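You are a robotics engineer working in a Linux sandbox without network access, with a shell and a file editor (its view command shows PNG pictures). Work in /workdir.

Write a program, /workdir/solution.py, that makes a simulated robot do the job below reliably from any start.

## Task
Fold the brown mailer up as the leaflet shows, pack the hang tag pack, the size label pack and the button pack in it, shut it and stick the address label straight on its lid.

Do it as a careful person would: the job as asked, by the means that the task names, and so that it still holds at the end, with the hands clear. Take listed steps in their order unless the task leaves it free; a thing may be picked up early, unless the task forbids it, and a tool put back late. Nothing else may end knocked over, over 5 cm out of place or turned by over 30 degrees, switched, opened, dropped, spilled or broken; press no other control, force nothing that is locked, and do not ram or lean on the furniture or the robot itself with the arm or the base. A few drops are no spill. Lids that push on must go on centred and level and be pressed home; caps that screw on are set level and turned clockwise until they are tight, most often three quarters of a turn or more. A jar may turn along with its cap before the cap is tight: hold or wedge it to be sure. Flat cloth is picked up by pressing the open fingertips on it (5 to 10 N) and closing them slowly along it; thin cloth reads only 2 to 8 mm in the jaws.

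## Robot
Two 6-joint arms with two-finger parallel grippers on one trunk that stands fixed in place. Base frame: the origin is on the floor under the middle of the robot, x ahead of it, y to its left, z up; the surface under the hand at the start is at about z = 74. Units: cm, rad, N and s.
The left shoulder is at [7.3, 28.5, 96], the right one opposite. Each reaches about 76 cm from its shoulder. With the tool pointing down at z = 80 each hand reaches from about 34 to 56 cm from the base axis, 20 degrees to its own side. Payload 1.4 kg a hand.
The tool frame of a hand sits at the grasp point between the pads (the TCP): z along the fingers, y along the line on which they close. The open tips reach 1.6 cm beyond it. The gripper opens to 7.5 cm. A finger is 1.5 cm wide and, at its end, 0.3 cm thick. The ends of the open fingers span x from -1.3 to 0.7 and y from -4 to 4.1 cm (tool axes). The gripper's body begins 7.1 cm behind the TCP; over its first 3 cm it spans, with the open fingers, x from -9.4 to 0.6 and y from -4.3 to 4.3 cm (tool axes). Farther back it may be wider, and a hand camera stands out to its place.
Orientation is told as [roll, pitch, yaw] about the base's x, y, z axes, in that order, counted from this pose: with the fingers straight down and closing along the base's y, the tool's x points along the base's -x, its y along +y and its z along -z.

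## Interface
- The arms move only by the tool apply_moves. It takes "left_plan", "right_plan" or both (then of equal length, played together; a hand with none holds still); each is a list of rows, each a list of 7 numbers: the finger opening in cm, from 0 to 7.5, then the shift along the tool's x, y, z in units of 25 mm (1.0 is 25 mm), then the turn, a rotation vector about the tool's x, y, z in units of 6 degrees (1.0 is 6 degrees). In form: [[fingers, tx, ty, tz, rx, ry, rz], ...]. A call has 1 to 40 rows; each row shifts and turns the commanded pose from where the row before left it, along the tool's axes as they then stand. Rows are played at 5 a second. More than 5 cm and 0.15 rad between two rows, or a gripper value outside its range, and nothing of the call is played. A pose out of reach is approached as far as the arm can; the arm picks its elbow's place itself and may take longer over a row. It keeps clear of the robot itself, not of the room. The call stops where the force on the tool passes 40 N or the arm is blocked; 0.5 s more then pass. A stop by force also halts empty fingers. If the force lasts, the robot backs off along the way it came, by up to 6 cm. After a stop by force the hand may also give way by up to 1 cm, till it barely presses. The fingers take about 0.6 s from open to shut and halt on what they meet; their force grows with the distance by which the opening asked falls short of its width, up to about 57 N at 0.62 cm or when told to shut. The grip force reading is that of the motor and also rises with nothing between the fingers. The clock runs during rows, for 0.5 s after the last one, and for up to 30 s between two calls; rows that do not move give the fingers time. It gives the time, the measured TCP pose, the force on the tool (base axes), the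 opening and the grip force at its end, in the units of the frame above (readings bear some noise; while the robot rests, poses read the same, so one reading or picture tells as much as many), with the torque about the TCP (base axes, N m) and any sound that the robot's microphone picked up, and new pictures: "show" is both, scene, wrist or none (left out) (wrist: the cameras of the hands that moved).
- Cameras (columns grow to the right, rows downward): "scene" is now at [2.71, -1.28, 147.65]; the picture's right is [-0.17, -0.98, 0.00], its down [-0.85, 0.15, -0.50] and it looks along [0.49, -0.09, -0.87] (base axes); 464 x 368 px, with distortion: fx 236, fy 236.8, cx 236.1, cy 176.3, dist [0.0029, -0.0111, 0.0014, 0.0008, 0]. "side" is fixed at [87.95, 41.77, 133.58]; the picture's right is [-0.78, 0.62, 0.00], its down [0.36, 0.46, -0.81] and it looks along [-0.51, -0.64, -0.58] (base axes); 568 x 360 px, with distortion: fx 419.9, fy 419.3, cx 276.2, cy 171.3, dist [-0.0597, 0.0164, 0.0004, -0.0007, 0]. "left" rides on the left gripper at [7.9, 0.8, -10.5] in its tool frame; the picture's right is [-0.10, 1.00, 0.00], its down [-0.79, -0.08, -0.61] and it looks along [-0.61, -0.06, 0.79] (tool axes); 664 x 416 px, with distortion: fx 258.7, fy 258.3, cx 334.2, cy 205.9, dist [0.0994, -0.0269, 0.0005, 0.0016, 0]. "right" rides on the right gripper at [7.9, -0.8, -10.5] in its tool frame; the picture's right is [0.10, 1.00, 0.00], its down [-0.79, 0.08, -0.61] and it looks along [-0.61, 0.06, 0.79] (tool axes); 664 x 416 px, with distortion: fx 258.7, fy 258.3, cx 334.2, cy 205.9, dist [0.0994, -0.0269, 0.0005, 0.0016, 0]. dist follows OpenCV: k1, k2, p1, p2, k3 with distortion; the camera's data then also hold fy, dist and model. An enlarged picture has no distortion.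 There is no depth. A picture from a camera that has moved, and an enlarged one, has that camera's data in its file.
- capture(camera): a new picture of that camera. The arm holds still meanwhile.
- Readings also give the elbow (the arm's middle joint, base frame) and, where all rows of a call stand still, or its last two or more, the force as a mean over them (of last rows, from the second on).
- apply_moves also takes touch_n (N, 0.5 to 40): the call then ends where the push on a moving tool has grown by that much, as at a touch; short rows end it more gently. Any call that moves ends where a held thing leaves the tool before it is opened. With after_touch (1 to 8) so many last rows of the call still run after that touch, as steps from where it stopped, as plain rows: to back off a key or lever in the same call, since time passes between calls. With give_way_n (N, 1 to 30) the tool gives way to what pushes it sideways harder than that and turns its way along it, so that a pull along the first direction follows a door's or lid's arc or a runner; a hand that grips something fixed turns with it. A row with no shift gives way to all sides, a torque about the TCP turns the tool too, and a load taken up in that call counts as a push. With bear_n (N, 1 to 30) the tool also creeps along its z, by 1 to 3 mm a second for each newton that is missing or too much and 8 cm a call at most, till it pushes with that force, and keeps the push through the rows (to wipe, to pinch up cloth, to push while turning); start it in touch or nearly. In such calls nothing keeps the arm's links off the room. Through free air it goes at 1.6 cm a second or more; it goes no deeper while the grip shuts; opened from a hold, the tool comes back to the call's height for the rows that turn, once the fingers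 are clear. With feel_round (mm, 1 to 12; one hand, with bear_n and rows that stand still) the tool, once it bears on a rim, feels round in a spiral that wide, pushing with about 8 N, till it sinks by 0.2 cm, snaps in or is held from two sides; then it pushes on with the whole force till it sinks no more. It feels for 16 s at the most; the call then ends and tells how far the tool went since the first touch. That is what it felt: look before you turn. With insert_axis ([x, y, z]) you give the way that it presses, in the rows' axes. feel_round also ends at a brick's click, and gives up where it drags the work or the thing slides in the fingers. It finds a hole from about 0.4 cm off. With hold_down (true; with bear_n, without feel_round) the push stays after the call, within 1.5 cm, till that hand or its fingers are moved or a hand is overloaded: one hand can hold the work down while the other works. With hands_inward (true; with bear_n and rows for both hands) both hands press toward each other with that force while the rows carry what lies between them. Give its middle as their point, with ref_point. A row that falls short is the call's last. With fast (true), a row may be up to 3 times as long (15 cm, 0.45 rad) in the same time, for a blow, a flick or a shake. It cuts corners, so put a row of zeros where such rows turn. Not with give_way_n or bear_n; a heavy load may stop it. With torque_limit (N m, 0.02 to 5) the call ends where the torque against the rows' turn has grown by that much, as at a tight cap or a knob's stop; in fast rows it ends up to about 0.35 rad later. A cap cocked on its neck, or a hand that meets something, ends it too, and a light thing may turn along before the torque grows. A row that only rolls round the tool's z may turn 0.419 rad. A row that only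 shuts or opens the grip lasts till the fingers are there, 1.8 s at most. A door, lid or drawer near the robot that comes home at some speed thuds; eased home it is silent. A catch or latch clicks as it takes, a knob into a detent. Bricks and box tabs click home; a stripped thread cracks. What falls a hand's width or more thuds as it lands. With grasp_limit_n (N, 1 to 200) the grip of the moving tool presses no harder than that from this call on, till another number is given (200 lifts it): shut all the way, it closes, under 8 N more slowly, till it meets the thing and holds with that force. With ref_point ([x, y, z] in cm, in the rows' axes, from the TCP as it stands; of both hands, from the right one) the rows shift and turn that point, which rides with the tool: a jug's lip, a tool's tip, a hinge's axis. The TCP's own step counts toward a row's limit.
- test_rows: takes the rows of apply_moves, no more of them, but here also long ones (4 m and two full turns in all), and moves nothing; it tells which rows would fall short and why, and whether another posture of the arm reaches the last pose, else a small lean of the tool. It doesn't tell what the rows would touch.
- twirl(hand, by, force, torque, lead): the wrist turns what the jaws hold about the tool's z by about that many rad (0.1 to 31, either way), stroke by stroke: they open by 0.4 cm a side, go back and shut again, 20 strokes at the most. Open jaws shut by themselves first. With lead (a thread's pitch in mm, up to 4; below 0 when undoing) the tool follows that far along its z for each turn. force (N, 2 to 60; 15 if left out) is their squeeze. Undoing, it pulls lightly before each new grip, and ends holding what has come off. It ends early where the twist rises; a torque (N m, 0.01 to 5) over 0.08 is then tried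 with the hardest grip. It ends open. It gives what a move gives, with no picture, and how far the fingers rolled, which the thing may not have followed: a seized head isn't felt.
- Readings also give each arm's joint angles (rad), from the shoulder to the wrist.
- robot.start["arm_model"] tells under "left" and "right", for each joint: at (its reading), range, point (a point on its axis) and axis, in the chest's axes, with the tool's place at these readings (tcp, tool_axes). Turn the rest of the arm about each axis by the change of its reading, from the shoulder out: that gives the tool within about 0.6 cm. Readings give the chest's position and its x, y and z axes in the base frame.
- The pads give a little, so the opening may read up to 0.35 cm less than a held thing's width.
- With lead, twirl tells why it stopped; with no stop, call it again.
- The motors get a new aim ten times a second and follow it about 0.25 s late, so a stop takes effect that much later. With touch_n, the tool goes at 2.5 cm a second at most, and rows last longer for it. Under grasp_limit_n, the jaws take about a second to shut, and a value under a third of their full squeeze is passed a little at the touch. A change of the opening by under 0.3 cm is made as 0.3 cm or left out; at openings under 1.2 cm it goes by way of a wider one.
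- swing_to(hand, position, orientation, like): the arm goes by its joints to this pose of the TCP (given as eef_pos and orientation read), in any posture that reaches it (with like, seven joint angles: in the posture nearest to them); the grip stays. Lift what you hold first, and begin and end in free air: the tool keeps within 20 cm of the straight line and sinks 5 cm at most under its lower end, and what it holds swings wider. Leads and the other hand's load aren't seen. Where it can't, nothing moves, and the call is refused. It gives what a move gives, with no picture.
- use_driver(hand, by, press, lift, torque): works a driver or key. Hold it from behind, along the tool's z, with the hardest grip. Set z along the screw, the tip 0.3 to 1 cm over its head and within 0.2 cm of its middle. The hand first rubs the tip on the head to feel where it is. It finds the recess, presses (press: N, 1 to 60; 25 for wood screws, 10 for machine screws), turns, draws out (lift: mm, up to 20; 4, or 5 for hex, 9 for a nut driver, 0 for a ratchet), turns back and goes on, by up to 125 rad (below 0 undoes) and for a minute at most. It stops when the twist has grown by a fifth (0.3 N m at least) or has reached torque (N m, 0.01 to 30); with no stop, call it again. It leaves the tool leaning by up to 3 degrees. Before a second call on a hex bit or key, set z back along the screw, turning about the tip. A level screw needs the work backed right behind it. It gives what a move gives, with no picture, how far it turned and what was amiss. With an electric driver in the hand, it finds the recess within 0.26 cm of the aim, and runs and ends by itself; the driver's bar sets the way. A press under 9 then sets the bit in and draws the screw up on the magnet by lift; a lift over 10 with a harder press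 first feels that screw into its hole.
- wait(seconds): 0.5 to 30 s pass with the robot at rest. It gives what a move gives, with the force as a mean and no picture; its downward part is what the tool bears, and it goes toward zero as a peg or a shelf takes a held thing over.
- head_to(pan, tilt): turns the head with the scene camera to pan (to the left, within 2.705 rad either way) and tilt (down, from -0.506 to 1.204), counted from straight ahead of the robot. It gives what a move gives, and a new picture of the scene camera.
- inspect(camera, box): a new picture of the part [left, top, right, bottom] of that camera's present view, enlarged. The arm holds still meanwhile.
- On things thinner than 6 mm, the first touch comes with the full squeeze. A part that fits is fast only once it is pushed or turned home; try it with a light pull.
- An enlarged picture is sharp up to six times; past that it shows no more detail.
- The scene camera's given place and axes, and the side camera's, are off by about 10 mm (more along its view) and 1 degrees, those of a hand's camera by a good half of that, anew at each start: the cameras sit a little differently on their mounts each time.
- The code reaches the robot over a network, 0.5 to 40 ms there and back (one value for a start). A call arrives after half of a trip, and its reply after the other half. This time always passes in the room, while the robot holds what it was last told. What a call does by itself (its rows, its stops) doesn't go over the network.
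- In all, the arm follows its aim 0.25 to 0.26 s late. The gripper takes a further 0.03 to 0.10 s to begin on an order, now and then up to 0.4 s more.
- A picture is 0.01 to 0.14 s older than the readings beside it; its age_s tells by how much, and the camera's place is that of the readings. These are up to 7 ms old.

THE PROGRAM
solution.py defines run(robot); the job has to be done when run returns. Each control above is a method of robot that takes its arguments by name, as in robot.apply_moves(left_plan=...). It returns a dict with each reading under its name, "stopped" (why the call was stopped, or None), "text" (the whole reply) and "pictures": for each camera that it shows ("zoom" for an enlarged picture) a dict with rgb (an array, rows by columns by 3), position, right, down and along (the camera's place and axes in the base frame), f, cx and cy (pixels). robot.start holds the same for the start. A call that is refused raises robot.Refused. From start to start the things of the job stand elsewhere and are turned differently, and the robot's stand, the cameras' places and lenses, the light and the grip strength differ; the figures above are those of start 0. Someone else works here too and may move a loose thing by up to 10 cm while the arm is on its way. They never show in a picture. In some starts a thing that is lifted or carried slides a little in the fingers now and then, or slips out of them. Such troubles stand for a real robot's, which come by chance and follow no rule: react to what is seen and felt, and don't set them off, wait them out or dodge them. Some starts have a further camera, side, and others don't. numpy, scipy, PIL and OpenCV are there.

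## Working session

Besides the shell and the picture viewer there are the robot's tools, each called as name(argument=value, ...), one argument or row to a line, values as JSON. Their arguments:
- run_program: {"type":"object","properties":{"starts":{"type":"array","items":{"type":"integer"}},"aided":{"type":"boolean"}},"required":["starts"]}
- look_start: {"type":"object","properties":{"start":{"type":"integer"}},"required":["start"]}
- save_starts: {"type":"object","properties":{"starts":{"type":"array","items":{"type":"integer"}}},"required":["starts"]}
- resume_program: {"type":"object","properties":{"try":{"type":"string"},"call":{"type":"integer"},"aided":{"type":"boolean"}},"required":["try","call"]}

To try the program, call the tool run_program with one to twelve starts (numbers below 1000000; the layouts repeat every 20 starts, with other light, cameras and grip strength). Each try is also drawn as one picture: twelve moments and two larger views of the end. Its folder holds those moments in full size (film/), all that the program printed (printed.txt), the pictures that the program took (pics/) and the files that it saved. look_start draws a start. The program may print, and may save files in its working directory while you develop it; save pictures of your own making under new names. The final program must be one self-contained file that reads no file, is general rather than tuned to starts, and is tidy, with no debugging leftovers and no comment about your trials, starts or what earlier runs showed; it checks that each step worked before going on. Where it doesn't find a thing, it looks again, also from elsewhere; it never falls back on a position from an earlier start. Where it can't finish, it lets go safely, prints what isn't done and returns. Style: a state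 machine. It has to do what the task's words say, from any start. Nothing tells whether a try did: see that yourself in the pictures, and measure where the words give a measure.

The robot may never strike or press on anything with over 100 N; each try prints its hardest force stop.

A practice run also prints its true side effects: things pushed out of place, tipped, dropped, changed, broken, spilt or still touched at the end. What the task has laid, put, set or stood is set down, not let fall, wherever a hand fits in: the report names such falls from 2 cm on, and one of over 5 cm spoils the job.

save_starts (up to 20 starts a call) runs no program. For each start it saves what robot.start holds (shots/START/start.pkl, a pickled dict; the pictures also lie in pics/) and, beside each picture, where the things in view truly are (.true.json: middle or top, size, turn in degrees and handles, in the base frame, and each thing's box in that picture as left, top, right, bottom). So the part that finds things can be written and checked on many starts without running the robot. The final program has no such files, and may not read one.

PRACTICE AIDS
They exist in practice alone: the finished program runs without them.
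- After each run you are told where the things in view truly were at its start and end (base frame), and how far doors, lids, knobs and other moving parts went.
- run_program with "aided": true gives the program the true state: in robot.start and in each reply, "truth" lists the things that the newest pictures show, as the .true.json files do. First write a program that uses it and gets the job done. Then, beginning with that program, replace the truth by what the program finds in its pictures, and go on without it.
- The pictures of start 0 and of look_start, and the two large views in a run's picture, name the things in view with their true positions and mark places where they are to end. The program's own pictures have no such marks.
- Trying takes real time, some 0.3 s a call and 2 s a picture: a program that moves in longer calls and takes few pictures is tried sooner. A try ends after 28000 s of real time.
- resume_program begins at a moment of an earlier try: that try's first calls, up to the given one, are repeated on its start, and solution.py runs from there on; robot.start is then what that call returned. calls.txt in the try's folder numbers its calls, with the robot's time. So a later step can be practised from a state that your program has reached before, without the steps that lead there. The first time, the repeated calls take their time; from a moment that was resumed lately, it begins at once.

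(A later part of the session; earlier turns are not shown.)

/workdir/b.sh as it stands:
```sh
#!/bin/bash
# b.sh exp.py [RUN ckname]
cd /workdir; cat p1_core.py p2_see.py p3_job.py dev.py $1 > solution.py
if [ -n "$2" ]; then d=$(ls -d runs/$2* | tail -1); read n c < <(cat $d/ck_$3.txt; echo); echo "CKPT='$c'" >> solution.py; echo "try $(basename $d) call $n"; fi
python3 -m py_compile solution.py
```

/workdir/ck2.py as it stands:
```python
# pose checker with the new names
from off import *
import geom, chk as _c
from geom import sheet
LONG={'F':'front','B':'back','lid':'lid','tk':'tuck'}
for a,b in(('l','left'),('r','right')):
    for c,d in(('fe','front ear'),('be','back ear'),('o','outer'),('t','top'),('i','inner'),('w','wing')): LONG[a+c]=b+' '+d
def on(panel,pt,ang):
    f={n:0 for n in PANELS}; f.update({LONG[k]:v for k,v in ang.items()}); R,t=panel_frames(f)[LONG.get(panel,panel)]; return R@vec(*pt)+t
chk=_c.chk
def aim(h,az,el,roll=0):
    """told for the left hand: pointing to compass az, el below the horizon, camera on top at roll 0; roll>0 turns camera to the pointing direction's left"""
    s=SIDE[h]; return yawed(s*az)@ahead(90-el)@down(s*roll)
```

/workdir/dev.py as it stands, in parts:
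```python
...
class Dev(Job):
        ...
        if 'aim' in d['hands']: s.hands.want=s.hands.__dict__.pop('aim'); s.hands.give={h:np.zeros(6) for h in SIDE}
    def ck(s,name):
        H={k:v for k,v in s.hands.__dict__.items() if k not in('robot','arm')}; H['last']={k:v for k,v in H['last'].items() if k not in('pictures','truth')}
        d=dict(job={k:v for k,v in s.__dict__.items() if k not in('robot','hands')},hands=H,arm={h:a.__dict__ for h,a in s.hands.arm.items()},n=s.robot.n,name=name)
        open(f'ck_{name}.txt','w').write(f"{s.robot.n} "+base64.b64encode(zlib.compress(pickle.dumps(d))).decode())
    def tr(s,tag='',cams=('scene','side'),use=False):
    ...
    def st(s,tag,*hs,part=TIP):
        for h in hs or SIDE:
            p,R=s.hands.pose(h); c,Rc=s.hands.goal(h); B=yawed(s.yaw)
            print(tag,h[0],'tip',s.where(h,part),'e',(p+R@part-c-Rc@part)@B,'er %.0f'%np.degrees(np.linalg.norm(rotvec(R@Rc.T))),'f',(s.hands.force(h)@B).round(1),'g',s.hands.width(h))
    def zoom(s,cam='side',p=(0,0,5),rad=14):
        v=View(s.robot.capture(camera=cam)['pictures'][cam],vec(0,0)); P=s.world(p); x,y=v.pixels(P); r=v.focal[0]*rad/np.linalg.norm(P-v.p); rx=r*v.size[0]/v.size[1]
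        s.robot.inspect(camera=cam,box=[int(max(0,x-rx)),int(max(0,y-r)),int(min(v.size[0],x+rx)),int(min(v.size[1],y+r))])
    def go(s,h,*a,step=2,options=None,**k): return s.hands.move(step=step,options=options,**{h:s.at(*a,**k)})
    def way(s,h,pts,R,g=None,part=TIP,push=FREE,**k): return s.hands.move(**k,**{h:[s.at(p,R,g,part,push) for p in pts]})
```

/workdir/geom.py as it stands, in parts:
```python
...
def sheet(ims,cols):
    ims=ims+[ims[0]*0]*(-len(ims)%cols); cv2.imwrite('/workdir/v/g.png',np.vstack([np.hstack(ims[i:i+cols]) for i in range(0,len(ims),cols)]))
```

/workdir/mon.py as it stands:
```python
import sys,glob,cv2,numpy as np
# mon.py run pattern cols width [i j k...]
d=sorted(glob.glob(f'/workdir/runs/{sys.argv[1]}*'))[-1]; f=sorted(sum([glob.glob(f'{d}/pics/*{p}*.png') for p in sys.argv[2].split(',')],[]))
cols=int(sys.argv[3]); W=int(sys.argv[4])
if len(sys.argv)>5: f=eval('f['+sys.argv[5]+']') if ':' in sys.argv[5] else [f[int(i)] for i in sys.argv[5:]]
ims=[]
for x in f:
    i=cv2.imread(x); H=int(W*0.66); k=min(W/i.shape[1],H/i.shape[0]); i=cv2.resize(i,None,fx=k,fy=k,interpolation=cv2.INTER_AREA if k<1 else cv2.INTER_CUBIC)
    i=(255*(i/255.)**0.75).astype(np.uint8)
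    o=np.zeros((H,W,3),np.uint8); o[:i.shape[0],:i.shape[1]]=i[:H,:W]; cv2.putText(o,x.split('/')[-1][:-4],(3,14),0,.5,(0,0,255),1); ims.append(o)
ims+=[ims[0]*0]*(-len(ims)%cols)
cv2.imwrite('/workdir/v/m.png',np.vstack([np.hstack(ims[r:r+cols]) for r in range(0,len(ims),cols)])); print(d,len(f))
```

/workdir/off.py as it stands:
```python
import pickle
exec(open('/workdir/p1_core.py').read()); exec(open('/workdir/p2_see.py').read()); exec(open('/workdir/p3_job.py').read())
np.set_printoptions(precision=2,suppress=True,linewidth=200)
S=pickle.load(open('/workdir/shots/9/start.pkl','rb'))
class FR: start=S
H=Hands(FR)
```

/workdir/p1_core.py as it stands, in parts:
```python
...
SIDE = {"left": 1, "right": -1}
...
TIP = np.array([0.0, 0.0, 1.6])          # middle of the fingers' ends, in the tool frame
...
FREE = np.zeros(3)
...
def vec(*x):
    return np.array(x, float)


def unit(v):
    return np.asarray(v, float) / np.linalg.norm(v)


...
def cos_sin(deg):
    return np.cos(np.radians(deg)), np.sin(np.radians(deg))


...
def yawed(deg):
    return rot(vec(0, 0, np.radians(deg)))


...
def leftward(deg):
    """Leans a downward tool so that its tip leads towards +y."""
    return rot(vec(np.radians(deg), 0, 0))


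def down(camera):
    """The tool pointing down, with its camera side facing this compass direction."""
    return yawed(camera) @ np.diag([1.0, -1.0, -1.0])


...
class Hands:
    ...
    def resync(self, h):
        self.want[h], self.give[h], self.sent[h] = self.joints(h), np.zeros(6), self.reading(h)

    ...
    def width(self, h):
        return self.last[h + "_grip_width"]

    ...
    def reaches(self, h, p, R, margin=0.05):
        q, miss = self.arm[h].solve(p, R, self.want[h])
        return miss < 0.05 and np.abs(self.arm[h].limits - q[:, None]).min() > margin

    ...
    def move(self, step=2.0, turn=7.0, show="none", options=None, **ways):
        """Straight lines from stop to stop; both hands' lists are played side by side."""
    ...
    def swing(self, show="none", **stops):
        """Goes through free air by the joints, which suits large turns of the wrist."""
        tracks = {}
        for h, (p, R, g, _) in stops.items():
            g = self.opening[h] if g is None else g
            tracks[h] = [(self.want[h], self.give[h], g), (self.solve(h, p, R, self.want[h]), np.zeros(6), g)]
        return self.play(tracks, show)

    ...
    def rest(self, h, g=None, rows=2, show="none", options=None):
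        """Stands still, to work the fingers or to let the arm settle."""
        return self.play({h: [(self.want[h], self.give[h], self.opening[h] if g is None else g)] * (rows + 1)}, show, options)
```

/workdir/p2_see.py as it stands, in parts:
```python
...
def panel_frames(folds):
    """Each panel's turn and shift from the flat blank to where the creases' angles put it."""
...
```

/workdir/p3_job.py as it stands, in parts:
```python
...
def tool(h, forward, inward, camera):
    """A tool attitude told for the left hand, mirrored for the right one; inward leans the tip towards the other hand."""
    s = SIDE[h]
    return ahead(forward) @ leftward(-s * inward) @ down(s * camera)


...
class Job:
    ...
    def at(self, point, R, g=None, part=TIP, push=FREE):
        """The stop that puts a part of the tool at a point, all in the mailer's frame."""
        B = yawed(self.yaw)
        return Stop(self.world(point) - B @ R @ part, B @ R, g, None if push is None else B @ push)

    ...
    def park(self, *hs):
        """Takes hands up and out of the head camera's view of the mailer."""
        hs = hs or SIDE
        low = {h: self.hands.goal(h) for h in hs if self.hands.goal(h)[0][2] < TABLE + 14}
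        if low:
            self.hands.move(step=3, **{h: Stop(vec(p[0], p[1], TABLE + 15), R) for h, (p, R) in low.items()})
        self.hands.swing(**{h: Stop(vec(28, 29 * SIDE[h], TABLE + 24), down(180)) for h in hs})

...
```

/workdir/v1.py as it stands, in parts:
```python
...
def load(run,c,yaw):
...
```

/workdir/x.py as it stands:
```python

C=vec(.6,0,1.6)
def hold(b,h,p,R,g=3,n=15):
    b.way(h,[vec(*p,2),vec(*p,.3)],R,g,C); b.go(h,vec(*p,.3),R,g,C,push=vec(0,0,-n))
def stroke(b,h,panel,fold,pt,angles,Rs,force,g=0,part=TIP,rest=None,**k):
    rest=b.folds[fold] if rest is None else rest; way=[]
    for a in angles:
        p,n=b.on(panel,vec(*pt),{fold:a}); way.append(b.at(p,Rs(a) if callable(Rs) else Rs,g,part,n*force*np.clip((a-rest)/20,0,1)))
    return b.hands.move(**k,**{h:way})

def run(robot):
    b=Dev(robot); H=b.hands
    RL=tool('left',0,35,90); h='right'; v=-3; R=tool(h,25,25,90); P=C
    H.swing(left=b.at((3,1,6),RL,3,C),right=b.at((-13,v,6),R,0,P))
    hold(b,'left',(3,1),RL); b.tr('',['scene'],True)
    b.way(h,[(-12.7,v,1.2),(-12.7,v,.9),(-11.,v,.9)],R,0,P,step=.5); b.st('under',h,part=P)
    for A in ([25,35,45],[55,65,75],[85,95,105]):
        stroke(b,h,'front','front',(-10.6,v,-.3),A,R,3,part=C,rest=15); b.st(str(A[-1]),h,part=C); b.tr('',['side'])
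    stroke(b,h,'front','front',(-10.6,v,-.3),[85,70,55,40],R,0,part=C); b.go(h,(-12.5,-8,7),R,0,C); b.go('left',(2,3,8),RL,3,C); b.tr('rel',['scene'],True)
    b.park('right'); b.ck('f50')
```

View /workdir/start0/pics/000_side.png

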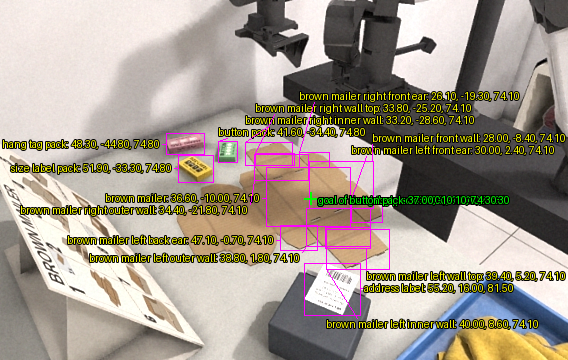

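```bash
cd /workdir && ls runs/032_start9 runs/037_start9; tail -22 runs/032_start9/printed.txt; tail -5 runs/032_start9/calls.txt | cut -c1-200; cat runs/037_start9/printed.txt | tail -12; ls -la --time-style=full-iso runs | tail -18 | cut -c30-
```

```text
runs/032_start9:
calls.txt
film
film.png
pics
printed.txt
solution.py

runs/037_start9:
calls.txt
ck_f50.txt
film
film.png
pics
printed.txt
solution.py
>>  ([38.8, 0.7, 74.1], 6.0, 0) F=19
a35 r tip [-11.07  -5.24   2.54] e [-0.83 -0.24 -0.69] er 2 f [ 1.4 -1.5  4.5] g 0.0
>>  ([38.8, 0.7, 74.1], 6.0, 0) F=24
a45 r tip [-10.46  -5.48   3.46] e [-0.75 -0.48 -0.52] er 2 f [ 3.3 -0.5  3.2] g 0.0
>>  ([38.9, 0.6, 74.2], 7.0, 0) F=34
a55 r tip [-9.82 -5.75  3.83] e [-0.78 -0.75 -0.79] er 3 f [4.3 1.  3.5] g 0.0
>>  ([39.1, 0.6, 74.1], 8.0, 0) F=38
a65 r tip [-8.32 -5.76  5.23] e [-0.05 -0.76  0.08] er 1 f [ 7.4  3.9 -2.1] g 0.0
>>  ([39.2, 0.6, 74.1], 8.0, 0) F=57
a75 r tip [-6.92 -5.04  6.  ] e [ 0.51 -0.04  0.47] er 2 f [ 7.6  5.3 -4.2] g 0.0
>>  ([39.2, 0.6, 74.1], 8.0, 0) F=73
a85 r tip [-6.12 -4.14  6.3 ] e [0.42 0.86 0.54] er 2 f [ 5.5  3.1 -2.4] g 0.0
>>  ([39.2, 0.6, 74.1], 8.0, 0) F=81
a95 r tip [-5.21 -4.19  6.38] e [0.4  0.81 0.55] er 2 f [ 4.6  1.3 -1.8] g 0.0
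>>  ([39.2, 0.6, 74.1], 8.0, 0) F=89
a105 r tip [-4.14 -4.32  6.32] e [0.54 0.68 0.58] er 2 f [ 3.1 -0.3 -1.1] g 0.0
>>  ([39.2, 0.6, 74.1], 8.0, 0) F=99
a110 r tip [-3.77 -4.72  6.11] e [0.46 0.28 0.48] er 1 f [ 3.1 -0.8 -1.8] g 0.0
>>  ([39.2, 0.6, 74.1], 8.0, 0) F=103
hold l tip [ 1.87  3.16 -0.01] e [-0.13  0.16 -0.31] er 1 f [ -0.4   0.7 -13.6] g 3.01
>> rel ([39.2, 0.6, 74.1], 8.0, 0) F=51
>> 10s ([39.2, 0.6, 74.1], 8.0, 0) F=51
87 108.5 s inspect
88 109.7 s apply_moves
89 109.7 s capture
90 120.2 s wait
91 120.3 s capture
>>  ([39.5, 0.8, 74.1], 6.0, 0) F=18
under r tip [-12.22  -2.76   0.42] e [-1.22  0.24 -0.48] er 2 f [ 0.2 -2.   0.9] g 0.0
45 r tip [-10.48  -2.81   2.2 ] e [-1.    0.2  -1.12] er 3 f [-1.4 -4.9 12.4] g 0.0
>>  ([39.6, 0.8, 74.1], 7.0, 0) F=31
75 r tip [-9.43 -3.11  3.09] e [-2.05 -0.11 -1.7 ] er 4 f [ 2.3 -3.7  8.6] g 0.0
>>  ([39.9, 0.9, 74.1], 8.0, 0) F=42
105 r tip [-8.15 -3.66  2.82] e [-3.32 -0.66 -2.21] er 7 f [ 6.3 -1.7  2.5] g 0.0
>>  ([41.0, 1.2, 74.1], 12.0, 0) F=40 lo=1
>> rel ([40.2, 1.7, 74.2], 11.0, 0) F=20
6 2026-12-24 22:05:07.877954888 +0000 020_start9
6 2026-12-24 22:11:48.105969516 +0000 021_start9
6 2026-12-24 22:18:53.569985066 +0000 022_start9
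6 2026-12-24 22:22:50.641993731 +0000 023_start9
6 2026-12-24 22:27:02.626002941 +0000 024_start9
6 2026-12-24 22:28:47.210006763 +0000 025_start9
6 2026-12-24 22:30:00.602009446 +0000 026_start9
6 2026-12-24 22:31:09.018011946 +0000 027_start9
6 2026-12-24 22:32:30.006014907 +0000 028_start9
6 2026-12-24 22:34:08.566018509 +0000 029_start9
6 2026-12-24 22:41:05.658033753 +0000 030_start9
6 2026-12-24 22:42:23.218036588 +0000 031_start9
6 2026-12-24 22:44:12.634040587 +0000 032_start9
6 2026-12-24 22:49:25.942052038 +0000 033_start9
6 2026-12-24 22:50:45.362054941 +0000 034_start9
6 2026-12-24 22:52:43.390059255 +0000 035_start9
6 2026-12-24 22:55:52.234066157 +0000 036_start9
6 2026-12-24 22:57:17.554069275 +0000 037_start9
```

```bash
cd /workdir
python3 - <<'E'
import re
s=open('dev.py').read()
s=s.replace("    def ck(s,name):","""        if np.abs(vec(*robot.start['right_eef_pos'])-s.hands.last['right_eef_pos']).max()>.3 or np.abs(vec(*robot.start['left_eef_pos'])-s.hands.last['left_eef_pos']).max()>.3:
            s.hands.last=robot.start; print('resynced')
            for h in SIDE: s.hands.resync(h); s.hands.opening[h]=min(7.5,s.hands.width(h))
    def ck(s,name):""")
open('dev.py','w').write(s)
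E
cat > xl.py <<'E'

C=vec(.6,0,1.6)
LONG={'F':'front','B':'back','lid':'lid','tk':'tuck'}
for a_,b_ in(('l','left'),('r','right')):
    for c_,d_ in(('fe','front ear'),('be','back ear'),('o','outer'),('t','top'),('i','inner'),('w','wing')): LONG[a_+c_]=b_+' '+d_
def fo(b,**k): return {**b.folds,**{LONG[n]:v for n,v in k.items()}}
def hold(b,h,p,R,g=3,n=15):
    b.way(h,[vec(*p,2),vec(*p,.3)],R,g,C); b.go(h,vec(*p,.3),R,g,C,push=vec(0,0,-n))
def rider(b,panel,pt,R,**at):
    """tool pose that rides with a panel: R holds at folds `at`"""
    panel=LONG.get(panel,panel); Rf=panel_frames(fo(b,**at))[panel][0].T@R
    def f(g=None,back=0,push=FREE,part=TIP,**k):
        Q,t=panel_frames(fo(b,**k))[panel]; return b.at(Q@(vec(*pt)-back*Rf[:,2])+t,Q@Rf,g,part,push)
    return f
E
cat > x1.py <<'E'
def run(robot):
    b=Dev(robot); H=b.hands; h='right'
    b.park(); b.tr('',['scene'],True); H.rest(h,3,options=dict(grasp_limit_n=200))
    f=rider(b,'F',(-9.8,-4,.15),tool(h,0,15,90),F=90); a=b.folds['front']
    H.swing(right=f(3,8,F=a)); H.move(right=[f(3,4,F=a),f(3,F=a)]); b.st('in',h); b.zoom(rad=12)
    for peak,wait,back in((103,0,52),(103,25,54),(120,0,62),(40,0,60),(25,0,50),(100,0,55)):
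        H.rest(h,0); a=b.folds['front']
        H.move(right=[f(0,F=x,push=vec(0,0,-3)) for x in np.linspace(a,peak,8)]) if peak>30 else H.move(right=[f(0,F=x) for x in np.linspace(a,peak,8)])
        b.st('peak',h); b.tr('peak %d'%peak,['side'])
        if wait: b.robot.wait(seconds=wait)
        H.move(right=[f(0,F=x) for x in np.linspace(peak,back,8)]); H.rest(h,3); b.tr('   rest',['side'],True)
        H.move(right=f(3,F=b.folds['front']))
E
cat xl.py x1.py > x.py; ./b.sh x.py 029 pry
```

```text
try 029_start9 call 55
```

resume_program(
  try="032_start9",
  call=91,
  aided=true,
)

```text
start 9: the program crashed; ended at 126 s after 4 calls; force stops 0; side effects: none; picture: runs/038_start9/film.png
truly, at the start (base frame, cm): brown mailer middle [39.2, 0.7, 74.1], turned -84.0 degrees; hang tag pack middle [48.7, -31.8, 74.8], turned 155.0 degrees; brown mailer inside top [39.6, 0.7, 74.3], turned -84.0 degrees; size label pack middle [55.3, -17.5, 74.8], turned -117.0 degrees; button pack middle [30.2, -20.9, 74.8], turned -93.0 degrees; address label middle [50.1, 25.4, 81.5], turned -56.0 degrees; brown mailer left front ear middle [29.4, 10.7, 74.1], turned to -0.0 degrees (shut 90.0, open 0.0); brown mailer left outer wall middle [37.9, 12.6, 74.1], turned to -0.0 degrees (shut 90.0, open 0.0); brown mailer left wall top middle [37.5, 16.1, 74.1], turned to 0.0 degrees (shut 90.0, open 0.0); brown mailer right inner wall middle [41.2, -18.1, 74.1], turned to 0.0 degrees (shut 90.0, open 0.0); brown mailer front wall middle [30.4, -0.2, 74.1], turned to 0.0 degrees (shut 90.0, open 0.0); brown mailer left inner wall middle [37.1, 19.5, 74.1], turned to 0.0 degrees (shut 90.0, open 0.0); brown mailer right front ear middle [31.7,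 -11.2, 74.1], turned to -0.0 degrees (shut 90.0, open 0.0); brown mailer right wall top middle [40.8, -14.7, 74.1], turned to 0.0 degrees (shut 90.0, open 0.0); brown mailer right outer wall middle [40.4, -11.2, 74.1], turned to -0.0 degrees (shut 90.0, open 0.0); brown mailer left back ear middle [46.6, 12.5, 74.1], turned to 0.0 degrees (shut 90.0, open 0.0)
truly, at the end (base frame, cm): brown mailer middle [38.1, 1.6, 74.1], turned -82.0 degrees; hang tag pack middle [48.7, -31.8, 74.8], turned 155.0 degrees; brown mailer inside top [38.5, 1.6, 74.3], turned -82.0 degrees; size label pack middle [55.3, -17.5, 74.8], turned -117.0 degrees; button pack middle [30.2, -20.9, 74.8], turned -93.0 degrees; address label middle [50.1, 25.4, 81.5], turned -56.0 degrees; brown mailer left inner wall middle [35.4, 20.3, 74.2], turned to -0.0 degrees (shut 90.0, open 0.0); brown mailer left front ear middle [29.0, 11.4, 76.5], turned to -0.0 degrees (shut 90.0, open 0.0); brown mailer left wall top middle [35.9, 16.9, 74.2], turned to -0.0 degrees (shut 90.0, open 0.0); brown mailer right front ear middle [32.2, -10.4, 76.5], turned to 0.0 degrees (shut 90.0, open 0.0); brown mailer left outer wall middle [36.4, 13.5, 74.2], turned to 0.1 degrees (shut 90.0, open 0.0); brown mailer right inner wall middle [40.8, -17.1, 74.2], turned to -0.0 degrees (shut 90.0, open 0.0); brown mailer right wall top middle [40.3, -13.7, 74.2], turned to -0.0 degrees (shut 90.0, open 0.0); brown mailer right outer wall middle [39.8, -10.3, 74.2], turned to 0.1 degrees (shut 90.0, open 0.0); brown mailer left back ear middle [45.1, 13.7, 74.2], turned to 0.0 degrees (shut 90.0, open 0.0); yellow t-shirt middle [36.0, 52.3, 76.6], its own corners (two of the hem, then the upper outer ends) [[41.6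, 56.8, 76.0], [41.3, 53.6, 74.5], [35.7, 55.1, 74.5], [41.4, 41.9, 74.5]], the middle of its top edge [32.6, 50.7, 74.8], 23% lying open
truly, parts that move: brown mailer left front ear turns from 90 (shut) to 0 (open) degrees: -0 at the start, -0 to -0 on the way, -0 at the end; brown mailer left outer wall turns from 90 (shut) to 0 (open) degrees: -0 at the start, -0 to 0.2 on the way, 0.1 at the end; brown mailer left wall top turns from 90 (shut) to 0 (open) degrees: 0 at the start, 0 to 0 on the way, -0 at the end; brown mailer right inner wall turns from 90 (shut) to 0 (open) degrees: 0 at the start, 0 to 0 on the way, -0 at the end; brown mailer front wall turns from 90 (shut) to 0 (open) degrees: 0 at the start, 0 to 102.9 on the way, 50.9 at the end; brown mailer left inner wall turns from 90 (shut) to 0 (open) degrees: 0 at the start, 0 to 0 on the way, -0 at the end; brown mailer right front ear turns from 90 (shut) to 0 (open) degrees: -0 at the start, -0 to -0 on the way, 0 at the end; brown mailer right wall top turns from 90 (shut) to 0 (open) degrees: 0 at the start, 0 to 0 on the way, -0 at the end
resynced
>>  ([38.1, 1.6, 74.1], 8.0, 0) 
Traceback (most recent call last):
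  File "solution.py", line 702, in run
    H.swing(right=f(3,8,F=a)); H.move(right=[f(3,4,F=a),f(3,F=a)]); b.st('in',h); b.zoom(rad=12)
    ~~~~~~~^^^^^^^^^^^^^^^^^^
  File "solution.py", line 250, in swing
    tracks[h] = [(self.want[h], self.give[h], g), (self.solve(h, p, R, self.want[h]), np.zeros(6), g)]
                                                   ~~~~~~~~~~^^^^^^^^^^^^^^^^^^^^^^^
  File "solution.py", line 224, in solve
    raise Trouble(f"the {h} hand does not reach {np.round(p, 1)}")
<run_path>.Trouble: the right hand does not reach [21.2 -6.2 74.2]
```

```bash
cd /workdir && sed -i "s/b.park(); b.tr('',\['scene'\],True)/b.park(); b.tr('',use=True)/" x1.py && cat xl.py x1.py > x.py; ./b.sh x.py 029 pry
```

```text
try 029_start9 call 55
```

resume_program(
  try="032_start9",
  call=91,
  aided=true,
)

```text
start 9: the program crashed; ended at 126 s after 5 calls; force stops 0; side effects: none; picture: runs/039_start9/film.png
truly, at the start (base frame, cm): brown mailer middle [39.2, 0.7, 74.1], turned -84.0 degrees; hang tag pack middle [48.7, -31.8, 74.8], turned 155.0 degrees; brown mailer inside top [39.6, 0.7, 74.3], turned -84.0 degrees; size label pack middle [55.3, -17.5, 74.8], turned -117.0 degrees; button pack middle [30.2, -20.9, 74.8], turned -93.0 degrees; address label middle [50.1, 25.4, 81.5], turned -56.0 degrees; brown mailer left front ear middle [29.4, 10.7, 74.1], turned to -0.0 degrees (shut 90.0, open 0.0); brown mailer left outer wall middle [37.9, 12.6, 74.1], turned to -0.0 degrees (shut 90.0, open 0.0); brown mailer left wall top middle [37.5, 16.1, 74.1], turned to 0.0 degrees (shut 90.0, open 0.0); brown mailer right inner wall middle [41.2, -18.1, 74.1], turned to 0.0 degrees (shut 90.0, open 0.0); brown mailer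 front wall middle [30.4, -0.2, 74.1], turned to 0.0 degrees (shut 90.0, open 0.0); brown mailer left inner wall middle [37.1, 19.5, 74.1], turned to 0.0 degrees (shut 90.0, open 0.0); brown mailer right front ear middle [31.7, -11.2, 74.1], turned to -0.0 degrees (shut 90.0, open 0.0); brown mailer right wall top middle [40.8, -14.7, 74.1], turned to 0.0 degrees (shut 90.0, open 0.0); brown mailer right outer wall middle [40.4, -11.2, 74.1], turned to -0.0 degrees (shut 90.0, open 0.0); brown mailer left back ear middle [46.6, 12.5, 74.1], turned to 0.0 degrees (shut 90.0, open 0.0)
truly, at the end (base frame, cm): brown mailer middle [38.1, 1.6, 74.1], turned -82.0 degrees; hang tag pack middle [48.7, -31.8, 74.8], turned 155.0 degrees; brown mailer inside top [38.5, 1.6, 74.3], turned -82.0 degrees; size label pack middle [55.3, -17.5, 74.8], turned -117.0 degrees; button pack middle [30.2, -20.9, 74.8], turned -93.0 degrees; address label middle [50.1, 25.4, 81.5], turned -56.0 degrees; brown mailer left inner wall middle [35.4, 20.3, 74.2], turned to -0.0 degrees (shut 90.0, open 0.0); brown mailer left front ear middle [29.0, 11.4, 76.5], turned to -0.0 degrees (shut 90.0, open 0.0); brown mailer left wall top middle [35.9, 16.9, 74.2], turned to -0.0 degrees (shut 90.0, open 0.0); brown mailer right front ear middle [32.2, -10.4, 76.5], turned to 0.0 degrees (shut 90.0, open 0.0); brown mailer left outer wall middle [36.4, 13.5, 74.2], turned to 0.1 degrees (shut 90.0, open 0.0); brown mailer right inner wall middle [40.8, -17.1, 74.2], turned to -0.0 degrees (shut 90.0, open 0.0); brown mailer right wall top middle [40.3, -13.7, 74.2], turned to -0.0 degrees (shut 90.0, open 0.0); brown mailer right outer wall middle [39.8, -10.3, 74.2], turned to 0.1 degrees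 (shut 90.0, open 0.0); brown mailer left back ear middle [45.1, 13.7, 74.2], turned to 0.0 degrees (shut 90.0, open 0.0); yellow t-shirt middle [36.0, 52.3, 76.6], its own corners (two of the hem, then the upper outer ends) [[41.6, 56.8, 76.0], [41.3, 53.6, 74.5], [35.7, 55.1, 74.5], [41.4, 41.9, 74.5]], the middle of its top edge [32.6, 50.7, 74.8], 23% lying open
truly, parts that move: brown mailer left front ear turns from 90 (shut) to 0 (open) degrees: -0 at the start, -0 to -0 on the way, -0 at the end; brown mailer left outer wall turns from 90 (shut) to 0 (open) degrees: -0 at the start, -0 to 0.1 on the way, 0.1 at the end; brown mailer left wall top turns from 90 (shut) to 0 (open) degrees: 0 at the start, 0 to 0 on the way, -0 at the end; brown mailer right inner wall turns from 90 (shut) to 0 (open) degrees: 0 at the start, 0 to 0 on the way, -0 at the end; brown mailer front wall turns from 90 (shut) to 0 (open) degrees: 0 at the start, 0 to 51.4 on the way, 50.9 at the end; brown mailer left inner wall turns from 90 (shut) to 0 (open) degrees: 0 at the start, 0 to 0 on the way, -0 at the end; brown mailer right front ear turns from 90 (shut) to 0 (open) degrees: -0 at the start, -0 to -0 on the way, 0 at the end; brown mailer right wall top turns from 90 (shut) to 0 (open) degrees: 0 at the start, 0 to 0 on the way, -0 at the end
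resynced
>>  ([38.1, 1.6, 74.1], 8.0, 0) 
Traceback (most recent call last):
  File "solution.py", line 702, in run
    H.swing(right=f(3,8,F=a)); H.move(right=[f(3,4,F=a),f(3,F=a)]); b.st('in',h); b.zoom(rad=12)
    ~~~~~~~^^^^^^^^^^^^^^^^^^
  File "solution.py", line 250, in swing
    tracks[h] = [(self.want[h], self.give[h], g), (self.solve(h, p, R, self.want[h]), np.zeros(6), g)]
                                                   ~~~~~~~~~~^^^^^^^^^^^^^^^^^^^^^^^
  File "solution.py", line 224, in solve
    raise Trouble(f"the {h} hand does not reach {np.round(p, 1)}")
<run_path>.Trouble: the right hand does not reach [21.2 -6.2 74.2]
```

```bash
cd /workdir && ls runs/039_start9/pics; python3 - <<'E'
import json,glob
for f in sorted(glob.glob('runs/039_start9/pics/*.true.json'))[-2:]:
    print(f,[ (t['name'].replace('brown mailer ',''),t.get('now')) for t in json.load(open(f))['things']])
E
python3 mon.py 039 scene,side 2 600 -2:
```

```text
116_side.json
116_side.png
119_scene.json
119_scene.png
120_side.json
120_side.png
/workdir/runs/039_start9 2
```

View /workdir/v/m.png

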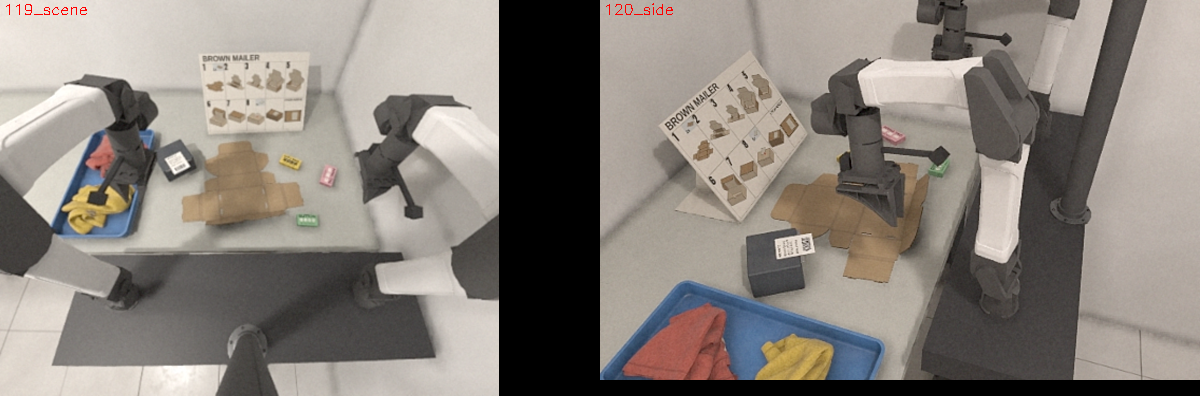

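```bash
cd /workdir && sed -i "s/b.park(); b.tr('',use=True)/b.park(); H.swing(left=Stop(vec(20,42,100),down(180))); b.folds['front']=51; b.tr('',use=True)/" x1.py && cat xl.py x1.py > x.py; ./b.sh x.py 029 pry
```

```text
try 029_start9 call 55
```

resume_program(
  try="032_start9",
  call=91,
  aided=true,
)

```text
start 9: the program crashed; ended at 177 s after 26 calls; force stops 0; side effects: parcel front is still touched; picture: runs/040_start9/film.png
truly, at the start (base frame, cm): brown mailer middle [39.2, 0.7, 74.1], turned -84.0 degrees; hang tag pack middle [48.7, -31.8, 74.8], turned 155.0 degrees; brown mailer inside top [39.6, 0.7, 74.3], turned -84.0 degrees; size label pack middle [55.3, -17.5, 74.8], turned -117.0 degrees; button pack middle [30.2, -20.9, 74.8], turned -93.0 degrees; address label middle [50.1, 25.4, 81.5], turned -56.0 degrees; brown mailer left front ear middle [29.4, 10.7, 74.1], turned to -0.0 degrees (shut 90.0, open 0.0); brown mailer left outer wall middle [37.9, 12.6, 74.1], turned to -0.0 degrees (shut 90.0, open 0.0); brown mailer left wall top middle [37.5, 16.1, 74.1], turned to 0.0 degrees (shut 90.0, open 0.0); brown mailer right inner wall middle [41.2, -18.1, 74.1], turned to 0.0 degrees (shut 90.0, open 0.0); brown mailer front wall middle [30.4, -0.2, 74.1], turned to 0.0 degrees (shut 90.0, open 0.0); brown mailer left inner wall middle [37.1, 19.5, 74.1], turned to 0.0 degrees (shut 90.0, open 0.0); brown mailer right front ear middle [31.7, -11.2, 74.1], turned to -0.0 degrees (shut 90.0, open 0.0); brown mailer right wall top middle [40.8, -14.7, 74.1], turned to 0.0 degrees (shut 90.0, open 0.0); brown mailer right outer wall middle [40.4, -11.2, 74.1], turned to -0.0 degrees (shut 90.0, open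 0.0); brown mailer left back ear middle [46.6, 12.5, 74.1], turned to 0.0 degrees (shut 90.0, open 0.0)
truly, at the end (base frame, cm): brown mailer middle [38.5, 1.9, 74.2], turned -82.0 degrees; hang tag pack middle [48.7, -31.8, 74.8], turned 155.0 degrees; brown mailer inside top [38.9, 2.0, 74.3], turned -82.0 degrees; size label pack middle [55.3, -17.5, 74.8], turned -117.0 degrees; button pack middle [30.2, -20.9, 74.8], turned -93.0 degrees; address label middle [50.1, 25.4, 81.5], turned -56.0 degrees; brown mailer front wall middle [31.0, 0.8, 76.7], turned to 53.7 degrees (shut 90.0, open 0.0); brown mailer right front ear middle [32.7, -10.0, 76.6], turned to 0.0 degrees (shut 90.0, open 0.0); brown mailer right outer wall middle [40.2, -10.0, 74.2], turned to 0.6 degrees (shut 90.0, open 0.0); brown mailer right wall top middle [40.7, -13.4, 74.3], turned to -0.0 degrees (shut 90.0, open 0.0); brown mailer left front ear middle [29.5, 11.7, 76.6], turned to -0.0 degrees (shut 90.0, open 0.0); brown mailer right inner wall middle [41.2, -16.8, 74.3], turned to -0.0 degrees (shut 90.0, open 0.0); brown mailer back wall middle [47.2, 3.2, 74.2], turned to 0.1 degrees (shut 90.0, open 0.0); brown mailer right back ear middle [48.6, -7.7, 74.2], turned to 0.7 degrees (shut 90.0, open 0.0); brown mailer left outer wall middle [36.7, 13.8, 74.2], turned to 0.0 degrees (shut 90.0, open 0.0); brown mailer left wall top middle [36.2, 17.2, 74.2], turned to -0.0 degrees (shut 90.0, open 0.0)
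truly, parts that move: brown mailer left front ear turns from 90 (shut) to 0 (open) degrees: -0 at the start, -0 to -0 on the way, -0 at the end; brown mailer left outer wall turns from 90 (shut) to 0 (open) degrees: -0 at the start, -0 to 0.1 on the way, 0 at the end; brown mailer left wall top turns from 90 (shut) to 0 (open) degrees: 0 at the start, 0 to 0 on the way, -0 at the end; brown mailer right inner wall turns from 90 (shut) to 0 (open) degrees: 0 at the start, 0 to 0 on the way, -0 at the end; brown mailer front wall turns from 90 (shut) to 0 (open) degrees: 0 at the start, 0 to 101.8 on the way, 53.7 at the end; brown mailer left inner wall turns from 90 (shut) to 0 (open) degrees: 0 at the start, 0 to 0 on the way, -0 at the end; brown mailer right front ear turns from 90 (shut) to 0 (open) degrees: -0 at the start, -0 to -0 on the way, 0 at the end; brown mailer right wall top turns from 90 (shut) to 0 (open) degrees: 0 at the start, 0 to 0 on the way, -0 at the end
resynced
>>  ([38.1, 1.6, 74.1], 8.0, 0) F=51
in r tip [-8.17 -4.14  3.57] e [ 0.11 -0.14  0.21] er 1 f [ 0.3  0.  -1.1] g 3.01
peak r tip [-4.57 -4.11  4.32] e [ 0.17 -0.11  0.14] er 1 f [-0.3  0.5 -3.7] g 0.26
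>> peak 103 ([38.3, 1.8, 74.1], 8.0, 0) F=102
>>    rest ([38.3, 1.7, 74.2], 8.0, 0) F=51 rbe=1 ro=1
peak r tip [-4.65 -4.16  4.21] e [ 0.09 -0.16  0.03] er 1 f [-0.4  0.3 -3. ] g 0.26
>> peak 103 ([38.4, 1.9, 74.1], 8.0, 0) F=102 rbe=1
>>    rest ([38.4, 1.9, 74.1], 8.0, 0) F=54 rbe=1 ro=1
Traceback (most recent call last):
  File "solution.py", line 705, in run
    H.move(right=[f(0,F=x,push=vec(0,0,-3)) for x in np.linspace(a,peak,8)]) if peak>30 else H.move(right=[f(0,F=x) for x in np.linspace(a,peak,8)])
    ~~~~~~^^^^^^^^^^^^^^^^^^^^^^^^^^^^^^^^^^^^^^^^^^^^^^^^^^^^^^^^^^^^^^^^^^
  File "solution.py", line 242, in move
    tracks[h].append((self.solve(h, p0 + k * shift, R0 @ rot(k * swing), tracks[h][-1][0]), give + k * more, g))
                      ~~~~~~~~~~^^^^^^^^^^^^^^^^^^^^^^^^^^^^^^^^^^^^^^^^^^^^^^^^^^^^^^^^^^
  File "solution.py", line 224, in solve
    raise Trouble(f"the {h} hand does not reach {np.round(p, 1)}")
<run_path>.Trouble: the right hand does not reach [37.2 -1.4 79.1]
```

```bash
cd /workdir
cat > t.py <<'E'
from ck2 import *
def fork(h,wall,th,c,dip,r=3.4,s=3.6):
    sg=-1 if wall=='F' else 1; ct,st=cos_sin(th); rh=vec(sg*ct,0,st); n=vec(-sg*st,0,ct); S=SIDE[h]
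    d=yawed(-S*c)@vec(cos_sin(dip)[0],0,-cos_sin(dip)[1]); y=unit(np.cross(d,rh)); x=np.cross(y,d)
    if x@rh>0: x,y=-x,-y
    R=np.c_[x,y,d]; e=-unit(d-(d@rh)*rh); p=vec(sg*5.67,S*8.5,.15)+r*rh+s*e
    return p-R@vec(-.6,0,.3)+R@TIP,R,np.degrees(np.arcsin(e@n))
if __name__=='__main__':
  for xc in (35,39):
    ims=[]
    for wall,ear,c in(('F','rfe',95),('B','rbe',80)):
        for th,dip in((0,32),(45,32),(90,36),(130,32),(167,30)):
            p,R,phi=fork('right',wall,th,c,dip); ang={wall:th,ear:phi}
            chk(f'{xc} {wall}{th} ear{phi:.0f}',ang,L=((0,14.3,.3),tool('left',0,30,90),7.5),R=(p,R,.3),c=(xc,0,74),ims=ims,views=((215,20),),skip=(ear,'lo','lt'))
  sheet(ims,5)
  for h in SIDE:
   for u in(-8.3,8.3):
    print(h,u,[(xc,[l for l in range(0,60,5) if H.reaches(h,vec(xc+u,-6.5,74.3)+leftward(-l)@vec(0,-3.2,1.6),leftward(-l)@down(180))][-1:]) for xc in(33,36,39,42)])
E
python3 t.py
```

```text
35 F0 ear32 | l ik0.0 j2:0.80 box2.1(fin,li) pl8.1 z6.0 | r ik25.4 j5:0.00 box2.4(fin,ro) pl1.8 z2.1 | LR 20.2(mount,tip)
35 F45 ear27 | l ik0.0 j2:0.80 box2.1(fin,li) pl8.1 z6.0 | r ik1.2 j5:0.00 box2.9(fin,ro) pl3.7 z3.7 | LR 20.3(mount,tip)
35 F90 ear5 | l ik0.0 j2:0.80 box0.5(fin,lfe) pl8.1 z6.0 | r ik0.0 j2:0.55 box3.1(fin,ro) pl8.3 z2.0 | LR 20.8(mount,tip)
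35 F130 ear-19 | l ik0.0 j2:0.80 box0.6(fin,lfe) pl8.1 z6.0 | r ik0.0 j4:0.53 box2.7(fin,ro) pl7.8 z2.2 | LR 20.5(mount,tip)
35 F167 ear-29 | l ik0.0 j2:0.80 box2.1(fin,li) pl8.1 z6.0 | r ik0.0 j4:0.49 box2.0(body,ri) pl7.1 z2.3 | LR 20.3(mount,tip)
35 B0 ear32 | l ik0.0 j2:0.80 box2.1(fin,li) pl8.1 z6.0 | r ik0.0 j4:0.58 box2.2(body,ri) pl6.9 z2.1 | LR 20.1(mount,tip)
35 B45 ear30 | l ik0.0 j2:0.80 box2.1(fin,li) pl8.1 z6.0 | r ik0.0 j4:0.60 box2.4(fin,rw) pl7.4 z2.6 | LR 20.2(mount,tip)
35 B90 ear10 | l ik0.0 j2:0.80 box-0.6(mount,lw) pl8.1 z6.0 | r ik0.0 j4:0.69 box-0.4(mount,rw) pl7.8 z2.0 | LR 20.8(mount,tip)
35 B130 ear-15 | l ik0.0 j2:0.80 box-0.5(body,lw) pl8.1 z6.0 | r ik0.0 j5:0.31 box0.0(mount,rw) pl7.8 z3.3 | LR 20.6(mount,tip)
35 B167 ear-28 | l ik0.0 j2:0.80 box1.2(fin,lw) pl8.1 z6.0 | r ik6.5 j5:0.00 box2.0(body,ri) pl7.3 z2.3 | LR 20.3(mount,tip)
39 F0 ear32 | l ik0.0 j5:0.84 box2.1(fin,li) pl7.8 z6.0 | r ik24.5 j5:0.00 box2.4(fin,ro) pl5.7 z2.1 | LR 20.2(mount,tip)
39 F45 ear27 | l ik0.0 j5:0.84 box2.1(fin,li) pl7.8 z6.0 | r ik2.6 j5:0.00 box2.9(fin,ro) pl7.7 z3.7 | LR 20.3(mount,tip)
39 F90 ear5 | l ik0.0 j5:0.84 box0.5(fin,lfe) pl7.8 z6.0 | r ik0.0 j4:0.61 box3.1(fin,ro) pl8.0 z2.0 | LR 20.8(mount,tip)
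39 F130 ear-19 | l ik0.0 j5:0.84 box0.6(fin,lfe) pl7.8 z6.0 | r ik0.0 j4:0.53 box2.7(fin,ro) pl7.5 z2.2 | LR 20.5(mount,tip)
39 F167 ear-29 | l ik0.0 j5:0.84 box2.1(fin,li) pl7.8 z6.0 | r ik0.0 j4:0.49 box2.0(body,ri) pl7.1 z2.3 | LR 20.3(mount,tip)
39 B0 ear32 | l ik0.0 j5:0.84 box2.1(fin,li) pl7.8 z6.0 | r ik0.0 j4:0.58 box2.2(body,ri) pl6.7 z2.1 | LR 20.1(mount,tip)
39 B45 ear30 | l ik0.0 j5:0.84 box2.1(fin,li) pl7.8 z6.0 | r ik0.0 j4:0.59 box2.4(fin,rw) pl7.2 z2.6 | LR 20.2(mount,tip)
39 B90 ear10 | l ik0.0 j5:0.84 box-0.6(mount,lw) pl7.8 z6.0 | r ik0.0 j4:0.68 box-0.4(mount,rw) pl7.5 z2.0 | LR 20.8(mount,tip)
39 B130 ear-15 | l ik0.0 j5:0.84 box-0.5(body,lw) pl7.8 z6.0 | r ik0.0 j5:0.27 box0.0(mount,rw) pl7.6 z3.3 | LR 20.6(mount,tip)
39 B167 ear-28 | l ik0.0 j5:0.84 box1.2(fin,lw) pl7.8 z6.0 | r ik7.2 j5:0.00 box2.0(body,ri) pl7.4 z2.3 | LR 20.3(mount,tip)
left -8.3 [(33, [55]), (36, [55]), (39, [55]), (42, [55])]
left 8.3 [(33, [55]), (36, [55]), (39, [55]), (42, [55])]
right -8.3 [(33, [45]), (36, [45]), (39, [40]), (42, [40])]
right 8.3 [(33, [30]), (36, [20]), (39, [15]), (42, [0])]
```

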